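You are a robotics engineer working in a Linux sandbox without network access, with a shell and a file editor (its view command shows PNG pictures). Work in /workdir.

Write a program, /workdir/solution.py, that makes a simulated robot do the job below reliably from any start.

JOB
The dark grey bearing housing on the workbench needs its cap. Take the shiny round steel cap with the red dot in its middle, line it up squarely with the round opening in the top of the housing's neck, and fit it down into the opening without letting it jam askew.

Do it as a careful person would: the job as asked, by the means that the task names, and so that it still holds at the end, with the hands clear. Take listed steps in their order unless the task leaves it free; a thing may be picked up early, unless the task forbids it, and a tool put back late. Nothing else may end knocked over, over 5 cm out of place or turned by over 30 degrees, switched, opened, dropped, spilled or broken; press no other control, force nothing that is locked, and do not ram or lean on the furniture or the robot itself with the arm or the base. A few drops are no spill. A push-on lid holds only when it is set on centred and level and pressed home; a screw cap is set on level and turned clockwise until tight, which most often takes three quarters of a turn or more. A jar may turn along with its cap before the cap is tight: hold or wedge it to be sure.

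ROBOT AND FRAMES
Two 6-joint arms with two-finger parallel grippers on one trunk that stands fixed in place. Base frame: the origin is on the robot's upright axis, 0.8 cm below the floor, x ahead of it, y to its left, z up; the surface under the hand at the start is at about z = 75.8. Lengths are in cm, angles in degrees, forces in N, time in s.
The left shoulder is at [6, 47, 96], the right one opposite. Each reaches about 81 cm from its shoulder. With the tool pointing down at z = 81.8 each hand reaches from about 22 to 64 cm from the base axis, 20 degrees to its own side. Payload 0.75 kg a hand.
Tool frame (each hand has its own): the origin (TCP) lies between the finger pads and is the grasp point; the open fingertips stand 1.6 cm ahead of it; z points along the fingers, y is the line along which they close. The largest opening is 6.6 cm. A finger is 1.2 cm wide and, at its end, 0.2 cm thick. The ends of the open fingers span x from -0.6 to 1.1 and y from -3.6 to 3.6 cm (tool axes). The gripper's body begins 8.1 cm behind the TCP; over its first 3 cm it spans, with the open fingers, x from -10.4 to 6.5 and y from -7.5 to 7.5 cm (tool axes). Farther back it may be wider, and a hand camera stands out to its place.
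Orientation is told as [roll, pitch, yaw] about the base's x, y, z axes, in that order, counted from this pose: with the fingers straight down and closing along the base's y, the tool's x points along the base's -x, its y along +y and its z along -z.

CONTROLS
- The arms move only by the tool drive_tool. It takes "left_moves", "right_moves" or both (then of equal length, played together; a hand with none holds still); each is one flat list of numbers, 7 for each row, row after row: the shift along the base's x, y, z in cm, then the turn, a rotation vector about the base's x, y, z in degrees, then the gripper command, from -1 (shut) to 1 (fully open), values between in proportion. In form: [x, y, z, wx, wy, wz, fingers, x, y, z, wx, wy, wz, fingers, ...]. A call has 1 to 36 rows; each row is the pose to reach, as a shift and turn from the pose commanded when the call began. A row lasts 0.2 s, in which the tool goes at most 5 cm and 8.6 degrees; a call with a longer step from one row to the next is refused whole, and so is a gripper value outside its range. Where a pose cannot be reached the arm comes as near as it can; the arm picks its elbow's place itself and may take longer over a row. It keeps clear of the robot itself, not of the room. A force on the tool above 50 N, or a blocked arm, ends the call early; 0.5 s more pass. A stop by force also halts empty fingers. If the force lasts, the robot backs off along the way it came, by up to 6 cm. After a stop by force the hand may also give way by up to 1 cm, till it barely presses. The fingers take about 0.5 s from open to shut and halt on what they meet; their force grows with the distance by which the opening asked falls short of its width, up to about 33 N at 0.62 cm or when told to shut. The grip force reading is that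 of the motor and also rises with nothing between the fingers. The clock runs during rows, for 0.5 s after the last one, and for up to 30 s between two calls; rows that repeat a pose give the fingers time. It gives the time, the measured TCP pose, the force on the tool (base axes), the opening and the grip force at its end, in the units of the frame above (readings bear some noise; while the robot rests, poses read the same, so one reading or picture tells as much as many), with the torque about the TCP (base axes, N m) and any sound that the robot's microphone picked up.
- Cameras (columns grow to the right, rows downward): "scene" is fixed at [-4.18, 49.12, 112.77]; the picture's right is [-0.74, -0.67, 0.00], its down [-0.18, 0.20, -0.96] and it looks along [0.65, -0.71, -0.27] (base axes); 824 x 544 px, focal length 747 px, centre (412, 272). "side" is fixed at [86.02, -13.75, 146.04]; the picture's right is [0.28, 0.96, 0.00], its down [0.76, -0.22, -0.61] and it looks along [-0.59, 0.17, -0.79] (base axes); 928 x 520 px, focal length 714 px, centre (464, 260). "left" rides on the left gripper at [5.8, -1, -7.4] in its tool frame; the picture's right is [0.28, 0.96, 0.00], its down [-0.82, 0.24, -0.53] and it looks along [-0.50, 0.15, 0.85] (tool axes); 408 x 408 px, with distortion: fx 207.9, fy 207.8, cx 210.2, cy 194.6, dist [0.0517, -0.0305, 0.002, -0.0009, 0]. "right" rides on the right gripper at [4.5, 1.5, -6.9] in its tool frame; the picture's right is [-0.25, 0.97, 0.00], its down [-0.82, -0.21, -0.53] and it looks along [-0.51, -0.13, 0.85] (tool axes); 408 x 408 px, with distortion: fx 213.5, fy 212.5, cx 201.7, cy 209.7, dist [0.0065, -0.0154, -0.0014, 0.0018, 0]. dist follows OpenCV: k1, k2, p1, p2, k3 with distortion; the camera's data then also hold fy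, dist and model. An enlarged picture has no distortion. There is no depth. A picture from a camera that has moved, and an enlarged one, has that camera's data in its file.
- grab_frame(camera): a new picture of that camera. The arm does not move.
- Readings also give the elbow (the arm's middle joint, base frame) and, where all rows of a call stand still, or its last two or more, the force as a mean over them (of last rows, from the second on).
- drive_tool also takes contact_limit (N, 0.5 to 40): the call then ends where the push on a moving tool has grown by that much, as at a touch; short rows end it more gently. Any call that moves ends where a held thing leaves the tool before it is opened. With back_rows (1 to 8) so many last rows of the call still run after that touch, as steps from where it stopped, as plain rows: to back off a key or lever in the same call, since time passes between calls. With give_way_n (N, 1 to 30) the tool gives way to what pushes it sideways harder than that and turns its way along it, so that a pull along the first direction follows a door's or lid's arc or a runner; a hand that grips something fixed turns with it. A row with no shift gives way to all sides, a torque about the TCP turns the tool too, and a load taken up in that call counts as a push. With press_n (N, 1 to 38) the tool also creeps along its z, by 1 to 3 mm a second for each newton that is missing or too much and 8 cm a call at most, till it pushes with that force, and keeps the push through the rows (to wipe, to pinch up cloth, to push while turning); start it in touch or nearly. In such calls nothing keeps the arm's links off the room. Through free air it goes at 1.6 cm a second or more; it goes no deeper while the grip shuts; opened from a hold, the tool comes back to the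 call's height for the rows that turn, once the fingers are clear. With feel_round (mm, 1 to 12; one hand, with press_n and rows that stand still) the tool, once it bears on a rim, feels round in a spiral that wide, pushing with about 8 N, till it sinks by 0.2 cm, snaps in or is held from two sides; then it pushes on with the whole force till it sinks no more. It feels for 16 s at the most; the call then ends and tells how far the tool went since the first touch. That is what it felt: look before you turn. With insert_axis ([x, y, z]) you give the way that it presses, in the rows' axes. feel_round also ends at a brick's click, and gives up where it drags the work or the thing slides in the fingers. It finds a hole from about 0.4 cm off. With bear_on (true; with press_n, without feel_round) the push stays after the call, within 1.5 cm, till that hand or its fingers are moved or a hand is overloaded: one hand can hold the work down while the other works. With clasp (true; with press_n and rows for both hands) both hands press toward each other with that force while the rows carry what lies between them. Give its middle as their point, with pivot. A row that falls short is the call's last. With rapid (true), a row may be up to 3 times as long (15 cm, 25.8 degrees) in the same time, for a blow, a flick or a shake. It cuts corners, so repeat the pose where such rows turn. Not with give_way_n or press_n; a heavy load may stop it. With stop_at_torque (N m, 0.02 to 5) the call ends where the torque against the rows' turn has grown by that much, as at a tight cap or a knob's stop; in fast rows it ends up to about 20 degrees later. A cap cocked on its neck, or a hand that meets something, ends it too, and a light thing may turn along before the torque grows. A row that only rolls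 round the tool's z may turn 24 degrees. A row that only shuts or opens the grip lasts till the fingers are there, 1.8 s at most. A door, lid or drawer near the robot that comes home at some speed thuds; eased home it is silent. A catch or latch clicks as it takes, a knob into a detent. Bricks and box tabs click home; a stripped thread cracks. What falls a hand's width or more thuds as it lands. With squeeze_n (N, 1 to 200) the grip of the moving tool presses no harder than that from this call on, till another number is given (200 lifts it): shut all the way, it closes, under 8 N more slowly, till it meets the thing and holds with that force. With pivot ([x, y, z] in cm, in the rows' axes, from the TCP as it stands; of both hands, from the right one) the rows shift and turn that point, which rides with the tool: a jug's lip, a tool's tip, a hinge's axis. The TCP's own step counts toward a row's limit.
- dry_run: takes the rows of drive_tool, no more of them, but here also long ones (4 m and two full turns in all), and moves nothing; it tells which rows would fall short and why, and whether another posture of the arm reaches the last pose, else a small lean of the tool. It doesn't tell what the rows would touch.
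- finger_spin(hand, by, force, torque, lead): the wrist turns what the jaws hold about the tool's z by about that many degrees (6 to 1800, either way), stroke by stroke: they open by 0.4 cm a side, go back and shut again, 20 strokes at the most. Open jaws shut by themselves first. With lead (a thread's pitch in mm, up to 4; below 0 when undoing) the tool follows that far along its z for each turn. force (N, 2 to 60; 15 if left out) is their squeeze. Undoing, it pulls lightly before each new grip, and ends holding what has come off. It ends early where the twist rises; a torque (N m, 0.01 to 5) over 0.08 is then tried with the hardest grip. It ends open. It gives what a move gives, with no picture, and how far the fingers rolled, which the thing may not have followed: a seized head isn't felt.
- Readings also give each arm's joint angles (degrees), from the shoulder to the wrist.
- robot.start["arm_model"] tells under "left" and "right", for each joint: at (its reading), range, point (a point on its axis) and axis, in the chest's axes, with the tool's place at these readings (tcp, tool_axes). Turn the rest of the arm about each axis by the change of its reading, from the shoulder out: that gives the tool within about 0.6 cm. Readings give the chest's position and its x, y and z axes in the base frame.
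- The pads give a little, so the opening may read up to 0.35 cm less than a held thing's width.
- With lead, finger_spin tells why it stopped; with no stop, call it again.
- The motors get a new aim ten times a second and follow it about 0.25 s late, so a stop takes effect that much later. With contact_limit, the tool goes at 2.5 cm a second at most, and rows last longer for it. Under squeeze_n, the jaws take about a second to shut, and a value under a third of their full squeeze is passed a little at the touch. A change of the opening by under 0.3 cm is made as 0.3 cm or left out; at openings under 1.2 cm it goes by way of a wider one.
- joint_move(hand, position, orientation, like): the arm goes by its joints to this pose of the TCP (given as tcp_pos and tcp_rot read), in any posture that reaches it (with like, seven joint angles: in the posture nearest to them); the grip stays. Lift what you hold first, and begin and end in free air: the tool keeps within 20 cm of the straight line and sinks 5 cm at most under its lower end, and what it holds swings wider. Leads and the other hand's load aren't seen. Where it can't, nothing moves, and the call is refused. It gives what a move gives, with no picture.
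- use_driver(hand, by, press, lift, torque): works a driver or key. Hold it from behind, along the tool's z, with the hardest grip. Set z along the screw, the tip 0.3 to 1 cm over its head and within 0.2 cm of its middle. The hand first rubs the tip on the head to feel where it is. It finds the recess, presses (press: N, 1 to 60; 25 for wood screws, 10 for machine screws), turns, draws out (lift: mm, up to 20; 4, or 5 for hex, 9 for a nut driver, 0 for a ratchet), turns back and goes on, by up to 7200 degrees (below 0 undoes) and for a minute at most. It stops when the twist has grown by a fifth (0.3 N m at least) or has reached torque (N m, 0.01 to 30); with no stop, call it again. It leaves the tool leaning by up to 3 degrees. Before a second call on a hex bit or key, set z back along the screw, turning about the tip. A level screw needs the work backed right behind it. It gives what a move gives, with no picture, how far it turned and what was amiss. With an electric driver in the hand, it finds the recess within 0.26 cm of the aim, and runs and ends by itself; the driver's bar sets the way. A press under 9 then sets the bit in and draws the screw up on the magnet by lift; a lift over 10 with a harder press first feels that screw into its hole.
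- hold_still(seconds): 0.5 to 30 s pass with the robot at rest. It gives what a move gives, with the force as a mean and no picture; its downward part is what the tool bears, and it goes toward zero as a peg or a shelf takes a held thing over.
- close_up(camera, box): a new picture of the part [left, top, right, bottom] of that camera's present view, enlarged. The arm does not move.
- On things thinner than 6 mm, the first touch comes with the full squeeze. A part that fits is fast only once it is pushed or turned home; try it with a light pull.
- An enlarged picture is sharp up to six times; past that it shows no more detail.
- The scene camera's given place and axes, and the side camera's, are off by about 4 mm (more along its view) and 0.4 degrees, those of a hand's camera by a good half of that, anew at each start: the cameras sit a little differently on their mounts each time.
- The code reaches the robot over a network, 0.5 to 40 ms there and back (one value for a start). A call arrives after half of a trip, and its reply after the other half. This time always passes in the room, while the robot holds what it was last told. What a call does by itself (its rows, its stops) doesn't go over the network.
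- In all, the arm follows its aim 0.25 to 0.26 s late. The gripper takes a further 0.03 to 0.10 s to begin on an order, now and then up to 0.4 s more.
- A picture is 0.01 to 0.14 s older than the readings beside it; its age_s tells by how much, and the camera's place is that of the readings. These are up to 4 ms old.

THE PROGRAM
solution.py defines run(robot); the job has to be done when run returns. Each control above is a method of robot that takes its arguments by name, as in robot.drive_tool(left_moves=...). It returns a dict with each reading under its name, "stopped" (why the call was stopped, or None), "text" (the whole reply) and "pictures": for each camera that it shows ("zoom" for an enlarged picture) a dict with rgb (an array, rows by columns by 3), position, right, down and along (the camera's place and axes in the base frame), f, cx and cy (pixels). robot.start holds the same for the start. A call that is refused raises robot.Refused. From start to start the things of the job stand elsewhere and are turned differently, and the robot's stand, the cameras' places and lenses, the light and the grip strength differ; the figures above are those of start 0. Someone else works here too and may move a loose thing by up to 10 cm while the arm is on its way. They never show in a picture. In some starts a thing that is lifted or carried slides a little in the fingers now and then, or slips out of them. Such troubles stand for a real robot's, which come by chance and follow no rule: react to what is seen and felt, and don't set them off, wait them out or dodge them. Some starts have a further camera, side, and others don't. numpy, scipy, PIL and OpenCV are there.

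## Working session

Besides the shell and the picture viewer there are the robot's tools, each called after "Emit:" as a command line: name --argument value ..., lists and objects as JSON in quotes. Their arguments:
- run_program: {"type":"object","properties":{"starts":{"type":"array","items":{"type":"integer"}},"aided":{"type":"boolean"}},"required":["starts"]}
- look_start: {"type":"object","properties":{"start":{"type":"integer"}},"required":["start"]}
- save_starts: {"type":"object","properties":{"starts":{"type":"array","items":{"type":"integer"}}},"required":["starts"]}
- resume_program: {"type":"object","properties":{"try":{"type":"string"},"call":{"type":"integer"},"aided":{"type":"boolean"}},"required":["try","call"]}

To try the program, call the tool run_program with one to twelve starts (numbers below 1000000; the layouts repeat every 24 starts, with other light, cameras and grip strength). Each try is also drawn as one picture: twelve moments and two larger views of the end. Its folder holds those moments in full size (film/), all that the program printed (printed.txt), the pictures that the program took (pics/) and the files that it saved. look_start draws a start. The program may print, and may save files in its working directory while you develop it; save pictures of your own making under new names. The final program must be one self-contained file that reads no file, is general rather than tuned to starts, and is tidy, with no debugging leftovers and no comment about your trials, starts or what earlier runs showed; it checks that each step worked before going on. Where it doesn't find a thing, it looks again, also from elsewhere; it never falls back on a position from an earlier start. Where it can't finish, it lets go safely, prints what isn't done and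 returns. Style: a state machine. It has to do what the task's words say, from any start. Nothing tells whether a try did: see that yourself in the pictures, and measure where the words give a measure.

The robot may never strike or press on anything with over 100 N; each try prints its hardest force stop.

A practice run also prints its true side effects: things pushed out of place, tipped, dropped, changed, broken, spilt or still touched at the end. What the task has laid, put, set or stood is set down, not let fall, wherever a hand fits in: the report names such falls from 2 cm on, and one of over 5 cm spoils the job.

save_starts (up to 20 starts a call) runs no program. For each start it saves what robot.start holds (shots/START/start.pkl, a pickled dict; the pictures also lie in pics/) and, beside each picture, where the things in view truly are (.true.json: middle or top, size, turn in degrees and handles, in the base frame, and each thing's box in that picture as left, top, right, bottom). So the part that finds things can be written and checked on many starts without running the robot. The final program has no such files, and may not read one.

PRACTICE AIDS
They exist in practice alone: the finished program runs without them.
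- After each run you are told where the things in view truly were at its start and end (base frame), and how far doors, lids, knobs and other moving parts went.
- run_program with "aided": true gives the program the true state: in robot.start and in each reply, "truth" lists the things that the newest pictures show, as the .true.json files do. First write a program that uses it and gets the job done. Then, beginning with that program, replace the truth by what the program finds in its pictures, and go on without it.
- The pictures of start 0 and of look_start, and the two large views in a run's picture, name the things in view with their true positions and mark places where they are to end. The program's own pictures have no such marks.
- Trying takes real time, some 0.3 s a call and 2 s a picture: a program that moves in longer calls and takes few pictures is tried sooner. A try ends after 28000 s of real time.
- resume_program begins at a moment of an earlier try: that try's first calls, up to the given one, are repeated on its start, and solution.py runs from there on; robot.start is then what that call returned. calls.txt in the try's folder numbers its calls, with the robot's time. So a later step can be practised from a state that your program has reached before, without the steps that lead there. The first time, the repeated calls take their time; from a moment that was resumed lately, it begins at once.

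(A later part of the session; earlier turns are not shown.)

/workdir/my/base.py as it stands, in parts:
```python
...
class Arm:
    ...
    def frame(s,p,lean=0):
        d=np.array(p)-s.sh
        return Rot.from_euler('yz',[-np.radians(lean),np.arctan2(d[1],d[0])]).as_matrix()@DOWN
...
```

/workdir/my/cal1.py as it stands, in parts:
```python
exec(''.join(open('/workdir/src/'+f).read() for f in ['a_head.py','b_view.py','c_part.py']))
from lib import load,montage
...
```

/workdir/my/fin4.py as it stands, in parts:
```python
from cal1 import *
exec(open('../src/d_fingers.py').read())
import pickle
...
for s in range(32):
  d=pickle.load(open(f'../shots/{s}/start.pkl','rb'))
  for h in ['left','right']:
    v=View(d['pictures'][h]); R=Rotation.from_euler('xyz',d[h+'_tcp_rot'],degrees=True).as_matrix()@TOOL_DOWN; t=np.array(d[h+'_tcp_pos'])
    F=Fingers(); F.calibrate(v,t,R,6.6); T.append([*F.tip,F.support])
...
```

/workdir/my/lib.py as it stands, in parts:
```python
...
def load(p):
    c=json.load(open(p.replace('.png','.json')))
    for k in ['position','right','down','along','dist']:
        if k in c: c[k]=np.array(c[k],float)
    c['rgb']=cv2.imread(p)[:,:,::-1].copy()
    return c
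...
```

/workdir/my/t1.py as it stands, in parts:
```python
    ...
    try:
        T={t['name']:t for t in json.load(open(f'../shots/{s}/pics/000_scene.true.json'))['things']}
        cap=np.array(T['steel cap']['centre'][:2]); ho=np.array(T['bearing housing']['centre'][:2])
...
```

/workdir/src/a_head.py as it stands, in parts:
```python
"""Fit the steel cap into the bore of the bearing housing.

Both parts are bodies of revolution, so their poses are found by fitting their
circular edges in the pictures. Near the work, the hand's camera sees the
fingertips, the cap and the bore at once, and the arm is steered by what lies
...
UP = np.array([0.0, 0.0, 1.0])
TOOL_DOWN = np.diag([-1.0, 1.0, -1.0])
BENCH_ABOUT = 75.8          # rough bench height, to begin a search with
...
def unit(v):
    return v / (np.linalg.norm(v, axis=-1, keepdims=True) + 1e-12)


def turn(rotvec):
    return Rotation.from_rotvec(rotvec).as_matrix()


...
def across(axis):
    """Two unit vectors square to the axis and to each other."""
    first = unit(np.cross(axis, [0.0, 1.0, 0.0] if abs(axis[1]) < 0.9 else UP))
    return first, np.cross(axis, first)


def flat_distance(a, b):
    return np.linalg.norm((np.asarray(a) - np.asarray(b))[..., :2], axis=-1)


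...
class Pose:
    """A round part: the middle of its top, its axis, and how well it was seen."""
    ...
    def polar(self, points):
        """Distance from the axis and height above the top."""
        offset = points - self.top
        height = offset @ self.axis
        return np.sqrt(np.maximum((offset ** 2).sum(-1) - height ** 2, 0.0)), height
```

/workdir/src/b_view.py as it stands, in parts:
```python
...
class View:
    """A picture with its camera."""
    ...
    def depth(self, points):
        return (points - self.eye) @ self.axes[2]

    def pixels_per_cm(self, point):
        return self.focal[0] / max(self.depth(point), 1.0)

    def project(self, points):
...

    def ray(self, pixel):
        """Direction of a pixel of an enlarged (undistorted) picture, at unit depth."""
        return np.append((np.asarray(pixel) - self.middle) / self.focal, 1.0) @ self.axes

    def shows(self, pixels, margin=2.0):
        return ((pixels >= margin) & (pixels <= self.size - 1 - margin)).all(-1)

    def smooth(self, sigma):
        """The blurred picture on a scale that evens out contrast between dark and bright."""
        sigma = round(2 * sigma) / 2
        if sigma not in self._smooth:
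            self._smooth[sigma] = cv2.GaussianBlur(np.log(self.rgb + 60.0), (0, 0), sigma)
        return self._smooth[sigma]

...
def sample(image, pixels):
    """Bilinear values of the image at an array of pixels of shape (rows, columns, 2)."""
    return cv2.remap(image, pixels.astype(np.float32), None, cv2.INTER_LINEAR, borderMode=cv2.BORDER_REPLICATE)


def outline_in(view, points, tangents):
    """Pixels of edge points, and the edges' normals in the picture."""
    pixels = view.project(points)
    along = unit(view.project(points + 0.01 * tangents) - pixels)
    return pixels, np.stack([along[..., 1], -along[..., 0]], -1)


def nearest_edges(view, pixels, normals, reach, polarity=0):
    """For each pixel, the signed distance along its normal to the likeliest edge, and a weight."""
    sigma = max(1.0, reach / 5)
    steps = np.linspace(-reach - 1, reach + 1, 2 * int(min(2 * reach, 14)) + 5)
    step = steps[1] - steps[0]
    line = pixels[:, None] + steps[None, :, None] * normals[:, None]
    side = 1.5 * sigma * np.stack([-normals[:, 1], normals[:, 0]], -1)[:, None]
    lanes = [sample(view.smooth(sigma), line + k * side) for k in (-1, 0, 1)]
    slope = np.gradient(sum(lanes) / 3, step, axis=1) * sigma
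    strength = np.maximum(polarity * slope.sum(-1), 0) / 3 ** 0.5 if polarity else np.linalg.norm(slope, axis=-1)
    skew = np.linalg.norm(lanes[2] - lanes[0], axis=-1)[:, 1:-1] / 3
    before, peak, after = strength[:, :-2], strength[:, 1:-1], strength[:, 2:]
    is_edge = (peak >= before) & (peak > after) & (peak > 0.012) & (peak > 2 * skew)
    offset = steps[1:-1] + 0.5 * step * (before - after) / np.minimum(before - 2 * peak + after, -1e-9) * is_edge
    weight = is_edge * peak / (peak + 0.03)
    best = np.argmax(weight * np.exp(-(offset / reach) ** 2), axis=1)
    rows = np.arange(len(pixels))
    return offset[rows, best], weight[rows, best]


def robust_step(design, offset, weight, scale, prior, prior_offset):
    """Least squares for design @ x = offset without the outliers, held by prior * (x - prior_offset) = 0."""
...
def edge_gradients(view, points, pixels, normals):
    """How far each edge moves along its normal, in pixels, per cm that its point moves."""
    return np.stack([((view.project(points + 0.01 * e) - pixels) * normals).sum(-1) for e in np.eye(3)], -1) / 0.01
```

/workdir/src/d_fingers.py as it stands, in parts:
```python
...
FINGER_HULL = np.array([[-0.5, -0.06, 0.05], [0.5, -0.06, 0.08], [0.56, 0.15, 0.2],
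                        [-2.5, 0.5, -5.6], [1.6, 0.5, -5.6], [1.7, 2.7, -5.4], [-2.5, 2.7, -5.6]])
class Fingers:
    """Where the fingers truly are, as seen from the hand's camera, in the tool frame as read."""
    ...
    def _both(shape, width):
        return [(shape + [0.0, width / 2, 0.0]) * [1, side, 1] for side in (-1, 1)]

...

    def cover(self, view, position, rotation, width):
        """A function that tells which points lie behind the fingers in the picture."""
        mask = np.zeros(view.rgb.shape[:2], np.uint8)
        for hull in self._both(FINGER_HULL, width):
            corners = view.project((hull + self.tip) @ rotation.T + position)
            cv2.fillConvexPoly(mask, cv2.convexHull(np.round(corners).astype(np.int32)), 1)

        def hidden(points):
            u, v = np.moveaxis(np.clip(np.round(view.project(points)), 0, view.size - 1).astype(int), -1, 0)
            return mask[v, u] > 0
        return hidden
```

```bash
cd /workdir/src; cat > c_part.py <<'EOF'
# ---------------------------------------------------------------- round parts

def nothing_hidden(points):
    return np.zeros(points.shape[:-1], bool)


class Sheet:
    """A square grid in a plane, onto which pictures are straightened."""

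    def __init__(self, middle, axis, half, cell):
        steps = cell * np.arange(-round(half / cell), round(half / cell) + 1)
        first, second = across(axis)
        self.points = middle + steps[None, :, None] * first + steps[:, None, None] * second
        self.middle, self.axis, self.cell = middle, axis, cell

    def _spokes(self, radius):
        steps = self.cell * np.arange(-int(radius / self.cell) - 2, int(radius / self.cell) + 3)
        return steps[None, :] + 1j * steps[:, None]

    def ring_mean(self, values, inner, outer):
        radius = np.abs(self._spokes(outer))
        ring = ((radius >= inner) & (radius <= outer)).astype(np.float32)
        return cv2.filter2D(values, -1, ring / ring.sum())

    def roundness(self, view, radii, height, hidden):
        """For each cell, how well the picture's edges follow circles round it (1 at best)."""
        points = self.points + height * self.axis
        pixels = view.project(points)
        image = sample(view.smooth(max(0.5, 0.5 * self.cell * view.pixels_per_cm(self.middle))), pixels)
        slope = (cv2.Sobel(image, -1, 1, 0) + 1j * cv2.Sobel(image, -1, 0, 1)) / 8
        grain = (slope ** 2).sum(-1) / ((np.abs(slope) ** 2).sum(-1) + 0.04 ** 2)
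        grain = grain * (view.shows(pixels) & ~hidden(points))
        spokes = self._spokes(max(radii))
        ring = sum(np.exp(-((np.abs(spokes) - r) / self.cell) ** 2) / r for r in radii)
        pattern = np.exp(2j * np.angle(spokes)) * ring / ring.sum()
        return sum(cv2.filter2D(np.float32(part(grain)), -1, np.float32(part(pattern))) for part in (np.real, np.imag))

    def peaks(self, score, count):
        is_peak = score == ndimage.maximum_filter(score, int(2.0 / self.cell) | 1)
        order = np.argsort(-score[is_peak])[:count]
        return list(zip(score[is_peak][order], self.points[is_peak][order]))


class RoundPart:
    """A body of revolution. Heights count from its top."""

    CHAMFER = 0.1
    FACETS = 0.994      # mean radius of its many-sided outline over the radius of the corners
    circles = ()        # sharp edges: radius, height
    beads = ()          # outlines of a raised round bead: radius, height, signed half thickness
    rings = ()          # solid rings: inner radius, outer radius, foot, top
    marks = ()          # what a coarse search goes by: height, radii

    def likeness(self, view, sheet, hidden):
        """For each cell of the sheet, how much the picture looks as if the part's top were there."""
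        return np.mean([sheet.roundness(view, radii, height, hidden) for height, radii in self.marks], axis=0)

    def blocks(self, pose, points, eye, grow=-0.02):
        """Which points the part hides from the eye."""
        way = np.concatenate([np.arange(0.06, 1.0, 0.1), np.arange(1.0, 12.0, 0.3)])
        radius, height = pose.polar(points[..., None, :] + way[:, None] * unit(eye - points)[..., None, :])
        radius = radius / self.FACETS
        blocked = nothing_hidden(points)
        for inner, outer, foot, top in self.rings:
            wall = np.minimum(radius - inner, outer - radius) + grow
            face = np.minimum(height - foot, top - height) + grow
            blocked |= ((wall > 0) & (face > 0) & (wall + face > self.CHAMFER)).any(-1)
        return blocked

    def edges(self, pose, eye):
        """Points on the edges that the eye can see, and their tangents."""
        spoke = spokes_round(pose.axis, 71)
        tangent = np.cross(pose.axis, spoke)
        points = [pose.top + self.FACETS * r * spoke + h * pose.axis for r, h in self.circles]
        for r, h, half in self.beads:
            core = pose.top + self.FACETS * r * spoke + h * pose.axis
            outline = core + half * unit(np.cross(tangent, eye - core))
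            points.append(outline - np.minimum(pose.polar(outline)[1], 0.0)[:, None] * pose.axis)
        tangents = np.tile(tangent, (len(points), 1))
        points = np.concatenate(points)
        seen = ~self.blocks(pose, points, eye)
        return points[seen], tangents[seen]

    def _measure(self, view, pose, reach, hidden):
        points, tangents = self.edges(pose, view.eye)
        pixels, normals = outline_in(view, points, tangents)
        keep = view.shows(pixels) & ~hidden(points)
        if keep.sum() < 90:
            return None
        points, pixels, normals = points[keep], pixels[keep], normals[keep]
        return (points, pixels, normals) + nearest_edges(view, pixels, normals, reach)

    def fit(self, view, guess, hidden, first_reach):
        """Pull the edges onto the picture's, searching less far (cm) in each round."""
        pose = Pose(guess.top, guess.axis)
        for reach_cm in np.geomspace(first_reach, 0.045, 7):
            reach = max(2.0, reach_cm * view.pixels_per_cm(pose.top))
            found = self._measure(view, pose, reach, hidden)
            if found is None:
                return pose
            points, pixels, normals, offset, weight = found
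            by_shift = edge_gradients(view, points, pixels, normals)
            hinges = np.array(across(pose.axis))
            design = np.hstack([by_shift, np.cross(points - pose.top, by_shift) @ hinges.T])
            step = robust_step(design, offset, weight, reach / 2.5, np.array([0.5, 0.5, 0.5, 15, 15]), np.zeros(5))
            pose = Pose(pose.top + step[:3], turn(step[3:] @ hinges) @ pose.axis)
        slack = max(0.5, 0.022 * view.pixels_per_cm(pose.top))
        found = self._measure(view, pose, max(2.0, 2 * slack), hidden)
        if found is not None:
            offset, weight = found[3:]
            pose.support = float(np.mean(np.minimum(2 * weight, 1) * np.exp(-0.5 * (offset / slack) ** 2)))
        return pose

    def locate(self, view, guess, hidden, doubt):
        """The best fit within about doubt (cm) of the guess."""
        sight = guess.top - view.eye
        fits = [self.fit(view, guess, hidden, reach) for reach in (0.1, 0.3)]
        for nearer in min(0.12, doubt / np.linalg.norm(sight)) * np.linspace(-1, 1, 7):
            sheet = Sheet(guess.top - nearer * sight, guess.axis, self.radius + doubt, self.radius / 25)
            top = sheet.peaks(self.likeness(view, sheet, hidden), 1)[0][1]
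            fits.append(self.fit(view, Pose(top, guess.axis), hidden, 0.08 * self.radius))
        best = max(fits, key=lambda pose: pose.support)
        sight = best.top - view.eye
        for shift in (0.1 / self.radius * sight, 0.12 * view.axes[1]):
            fits += [self.fit(view, Pose(best.top + s * shift, best.axis), hidden, 0.12) for s in (-1, 1)]
        return max(fits, key=lambda pose: pose.support)


class Housing(RoundPart):
    name = "housing"
    radius = 5.0
    height = 7.2
    least_support = 0.36
    BORE_RADIUS = 2.1
    BORE_DEPTH = 5.65
    circles = ((2.1, -0.1), (2.2, 0.0), (2.6, 0.0), (2.7, -0.1), (2.7, -1.1), (2.1, -1.3), (4.2, -1.2),
               (4.3, -1.3), (4.3, -1.9), (4.9, -2.0), (5.0, -2.1), (6.8, -5.7))
    rings = ((2.1, 2.7, -1.2, 0.0), (2.1, 4.3, -2.0, -1.2), (2.1, 5.0, -5.65, -2.0), (-1.0, 6.8, -7.2, -5.65))
    marks = ((0.0, (2.1,)), (0.0, (2.7,)), (-1.2, (4.25,)), (-2.0, (5.0,)), (-5.6, (6.8,)))

    def clearance(self, pose, points):
        """How far the points keep off the housing, its lugs included."""
        radius, height = pose.polar(points)
        steps = ((2.7, 0.0), (6.0, -1.1), (8.4, -5.5))
        return min(np.maximum(radius - r, height - h).min() for r, h in steps)


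class Cap(RoundPart):
    name = "cap"
    radius = 2.0
    height = 1.2
    least_support = 0.5
    circles = ((0.4, 0.05), (1.9, 0.0), (2.0, -0.1), (2.0, -1.1))
    beads = ((1.63, 0.04, -0.085), (1.63, 0.04, 0.085))
    rings = ((-1.0, 2.0, -1.2, 0.0),)
    marks = ((0.0, (1.9,)),)

    def likeness(self, view, sheet, hidden):
        warmth = sample(view.warmth(), view.project(sheet.points))
        steel = sheet.ring_mean(warmth, 0.8, 1.4)
        uneven = np.sqrt(np.maximum(sheet.ring_mean(warmth ** 2, 0.8, 1.4) - steel ** 2, 0.0))
        dot = sheet.ring_mean(warmth, 0.0, 0.36) - steel - 2 * uneven
        return super().likeness(view, sheet, hidden) + 0.5 * dot / (np.abs(dot) + 0.1)


HOUSING, CAP = Housing(), Cap()


EOF
python3 - <<'EOF'
s=open('a_head.py').read()
s=s.replace('''def flat_distance''','''def spokes_round(axis, count):
    """Unit vectors evenly spread round the axis."""
    first, second = across(axis)
    angle = (np.arange(count)[:, None] + 0.5) * 2 * np.pi / count
    return np.cos(angle) * first + np.sin(angle) * second


def flat_distance''')
open('a_head.py','w').write(s)
s=open('b_view.py').read()
s=s.replace('''    def ray(self, pixel):
        """Direction of a pixel of an enlarged (undistorted) picture, at unit depth."""
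        return np.append((np.asarray(pixel) - self.middle) / self.focal, 1.0) @ self.axes

''','')
s=s.replace('''    def smooth(self''','''    def behind(self, bodies):
        """A function that tells which points are covered by these convex bodies (arrays of corners)."""
        mask = np.zeros(self.rgb.shape[:2], np.uint8)
        for corners in bodies:
            cv2.fillConvexPoly(mask, cv2.convexHull(np.round(self.project(corners)).astype(np.int32)), 1)

        def hidden(points):
            u, v = np.moveaxis(np.clip(np.round(self.project(points)), 0, self.size - 1).astype(int), -1, 0)
            return mask[v, u] > 0
        return hidden

    def smooth(self''')
s=s.replace(", polarity=0","").replace("np.maximum(polarity * slope.sum(-1), 0) / 3 ** 0.5 if polarity else ","")
open('b_view.py','w').write(s)
s=open('d_fingers.py').read()
s=s[:s.index('    def cover')]+'''    def bodies(self, position, rotation, width):
        """The corners of both fingers in the base frame."""
        return [(hull + self.tip) @ rotation.T + position for hull in self._both(FINGER_HULL, width)]


'''
open('d_fingers.py','w').write(s)
EOF
cd ../my; cat > S.py <<'EOF'
import glob as _g
exec(''.join(open(f).read() for f in sorted(_g.glob('/workdir/src/[a-z]_*.py'))))
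from lib import load,montage,plot
import pickle,json,glob,time,sys
np.set_printoptions(precision=2,suppress=True,linewidth=200)
def draw(v,items,k=1.5,hidden=nothing_hidden):
    m=cv2.resize((255*(v.rgb[...,::-1]/255)**.7).astype(np.uint8),None,fx=k,fy=k,interpolation=cv2.INTER_CUBIC)
    for part,pose in items:
        P=part.edges(pose,v.eye)[0]
        for p in v.project(P[~hidden(P)]):
            cv2.circle(m,tuple(int(x) for x in ((p+.5)*k-.5)*16),12,(0,255,0),-1,cv2.LINE_AA,4)
    return m
EOF
cat > s1.py <<'EOF'
from S import *
for s in range(31):
    if s==7: continue
    d=pickle.load(open(f'../shots/{s}/start.pkl','rb'))
    T={t['name']:t for t in json.load(open(f'../shots/{s}/pics/000_scene.true.json'))['things']}
    o=[]; t0=time.time()
    for part,n in [(CAP,'steel cap'),(HOUSING,'bearing housing')]:
      for h in ['scene','side','left','right']:
        v=View(d['pictures'][h]); hid=nothing_hidden
        if h in('left','right'):
            R=Rotation.from_euler('xyz',d[h+'_tcp_rot'],degrees=True).as_matrix()@TOOL_DOWN; t=np.array(d[h+'_tcp_pos'])
            hid=v.behind(Fingers().bodies(t,R,6.6))
        sh=Sheet(np.array([45,0,BENCH_ABOUT+part.height]),UP,40,.25); pk=sh.peaks(part.likeness(v,sh,hid),6)
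        good=[flat_distance(p,T[n]['centre'])<6 for _,p in pk]
        r=good.index(True) if any(good) else -1
        o.append('%2d %.2f/%.2f'%(r,pk[r][0],pk[good.index(False)][0]))
    print('%2d'%s,' | '.join(o),round(time.time()-t0))
EOF
python3 s1.py
```

```text
 0  0 0.93/0.62 |  0 0.93/0.63 | -1 0.32/0.59 |  0 1.00/0.54 |  0 0.58/0.26 |  0 0.62/0.17 |  0 0.62/0.25 | -1 0.19/0.35 1
 1  0 1.10/0.57 |  0 0.85/0.57 |  0 0.86/0.36 |  0 1.22/0.64 |  0 0.65/0.33 |  0 0.58/0.26 |  0 0.44/0.31 | -1 0.18/0.48 1
 2  0 0.67/0.49 |  0 0.75/0.53 |  1 0.51/0.71 |  0 1.09/0.79 |  0 0.34/0.23 |  0 0.49/0.36 |  0 0.56/0.24 |  2 0.26/0.39 1
 3  0 0.76/0.34 |  0 0.89/0.62 |  0 0.90/0.63 |  0 1.05/0.66 |  0 0.33/0.19 |  0 0.56/0.22 |  0 0.44/0.30 | -1 0.20/0.38 1
 4  0 0.75/0.54 |  0 0.83/0.50 |  1 0.43/0.55 |  0 0.97/0.74 |  0 0.48/0.19 |  0 0.55/0.34 |  0 0.52/0.30 |  0 0.45/0.42 1
 5  0 0.62/0.60 |  0 0.86/0.52 |  2 0.46/0.68 |  0 1.05/0.59 |  0 0.43/0.23 |  0 0.56/0.17 |  0 0.58/0.40 |  0 0.62/0.39 1
 6  1 0.55/0.59 |  0 0.87/0.47 | -1 0.25/0.47 |  1 0.60/0.79 |  0 0.38/0.21 |  0 0.56/0.21 |  3 0.21/0.41 | -1 0.20/0.40 1
 8  0 0.73/0.45 |  0 0.90/0.52 |  0 1.03/0.69 |  0 1.05/0.53 |  1 0.29/0.29 |  0 0.52/0.30 |  0 0.45/0.35 | -1 0.20/0.38 1
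 9  0 0.75/0.61 |  0 1.12/0.49 |  0 0.75/0.46 |  0 1.20/0.69 |  0 0.39/0.16 |  0 0.54/0.31 |  0 0.45/0.33 |  1 0.41/0.43 1
10  0 0.86/0.67 |  0 0.95/0.58 |  3 0.32/0.64 |  0 0.83/0.76 |  0 0.40/0.26 |  0 0.65/0.23 |  0 0.60/0.30 | -1 0.19/0.40 1
11  0 0.79/0.49 |  0 0.89/0.73 | -1 0.38/0.75 |  0 1.12/0.68 |  0 0.38/0.20 |  0 0.63/0.18 |  0 0.63/0.27 |  1 0.33/0.41 1
12  0 0.70/0.48 |  0 0.95/0.74 | -1 0.29/0.85 |  0 0.94/0.79 |  0 0.38/0.22 |  0 0.64/0.39 |  0 0.60/0.25 | -1 0.19/0.40 1
13  0 0.76/0.61 |  0 0.90/0.59 |  0 1.14/0.72 |  0 1.11/0.74 |  0 0.39/0.17 |  0 0.53/0.38 |  0 0.57/0.32 |  0 0.53/0.46 1
14  0 0.55/0.48 |  0 0.90/0.71 | -1 0.29/0.63 |  0 1.15/0.80 |  0 0.42/0.22 |  0 0.60/0.44 |  0 0.56/0.26 |  1 0.31/0.48 1
15  0 0.73/0.50 |  0 0.89/0.46 |  0 1.06/0.58 |  0 1.14/0.67 |  0 0.46/0.26 |  0 0.57/0.35 |  0 0.61/0.28 |  4 0.23/0.44 1
16  1 0.51/0.59 |  0 0.88/0.44 |  0 1.01/0.71 | -1 0.31/0.52 |  0 0.37/0.19 |  0 0.47/0.24 |  0 0.60/0.32 | -1 0.18/0.43 1
17  0 0.82/0.38 |  0 1.08/0.75 | -1 0.29/0.45 |  0 1.17/0.68 |  0 0.50/0.17 |  0 0.66/0.47 |  0 0.42/0.30 |  2 0.26/0.39 1
18  0 0.86/0.50 |  0 1.09/0.69 | -1 0.22/0.70 |  0 1.09/0.72 |  0 0.50/0.32 |  0 0.70/0.45 |  0 0.69/0.33 | -1 0.20/0.39 1
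19  0 0.65/0.50 |  0 0.87/0.57 | -1 0.33/0.60 |  0 0.99/0.69 |  0 0.41/0.19 |  0 0.60/0.23 |  0 0.69/0.30 | -1 0.20/0.40 1
20  0 0.69/0.42 |  0 0.86/0.54 |  0 0.78/0.58 |  0 1.05/0.54 |  0 0.41/0.23 |  0 0.56/0.21 |  0 0.61/0.24 |  0 0.61/0.41 1
21  0 0.65/0.56 |  0 0.91/0.48 |  0 0.99/0.60 |  0 1.07/0.80 |  0 0.33/0.24 |  0 0.55/0.19 |  0 0.53/0.29 | -1 0.20/0.43 1
22  0 0.74/0.44 |  0 0.75/0.63 | -1 0.34/0.70 |  0 1.10/0.84 |  0 0.46/0.18 |  0 0.56/0.35 |  0 0.60/0.25 |  1 0.37/0.43 1
23  0 1.06/0.70 |  0 0.90/0.58 | -1 0.32/0.61 |  0 1.05/0.69 |  0 0.56/0.28 |  0 0.64/0.21 |  0 0.69/0.27 |  1 0.24/0.41 1
24  0 0.76/0.43 |  0 0.88/0.60 | -1 0.30/0.64 |  0 1.00/0.60 |  0 0.38/0.19 |  0 0.58/0.21 |  0 0.62/0.30 | -1 0.20/0.37 1
25  0 0.82/0.53 |  0 0.89/0.56 |  0 0.98/0.63 |  0 1.12/0.67 |  0 0.44/0.15 |  0 0.54/0.39 |  0 0.61/0.25 |  1 0.40/0.42 1
26  0 0.82/0.51 |  0 0.84/0.58 |  0 0.73/0.43 |  0 1.10/0.78 |  0 0.42/0.17 |  0 0.53/0.35 |  3 0.22/0.26 | -1 0.19/0.40 1
27  0 0.87/0.41 |  0 1.05/0.61 |  0 0.81/0.49 |  0 1.07/0.74 |  0 0.45/0.16 |  0 0.68/0.31 |  0 0.42/0.35 |  0 0.43/0.41 1
28  0 0.97/0.63 |  0 1.07/0.74 |  0 1.11/0.63 |  0 1.12/0.72 |  0 0.56/0.25 |  0 0.64/0.25 |  0 0.63/0.34 |  0 0.45/0.43 1
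29  0 0.87/0.39 |  0 0.96/0.74 |  0 1.03/0.71 |  0 1.18/0.43 |  0 0.47/0.16 |  0 0.63/0.38 |  0 0.60/0.37 | -1 0.21/0.47 1
30  0 0.79/0.46 |  0 0.96/0.68 | -1 0.30/0.44 |  0 1.01/0.69 |  0 0.41/0.30 |  0 0.62/0.17 |  0 0.41/0.36 | -1 0.19/0.42 1
```

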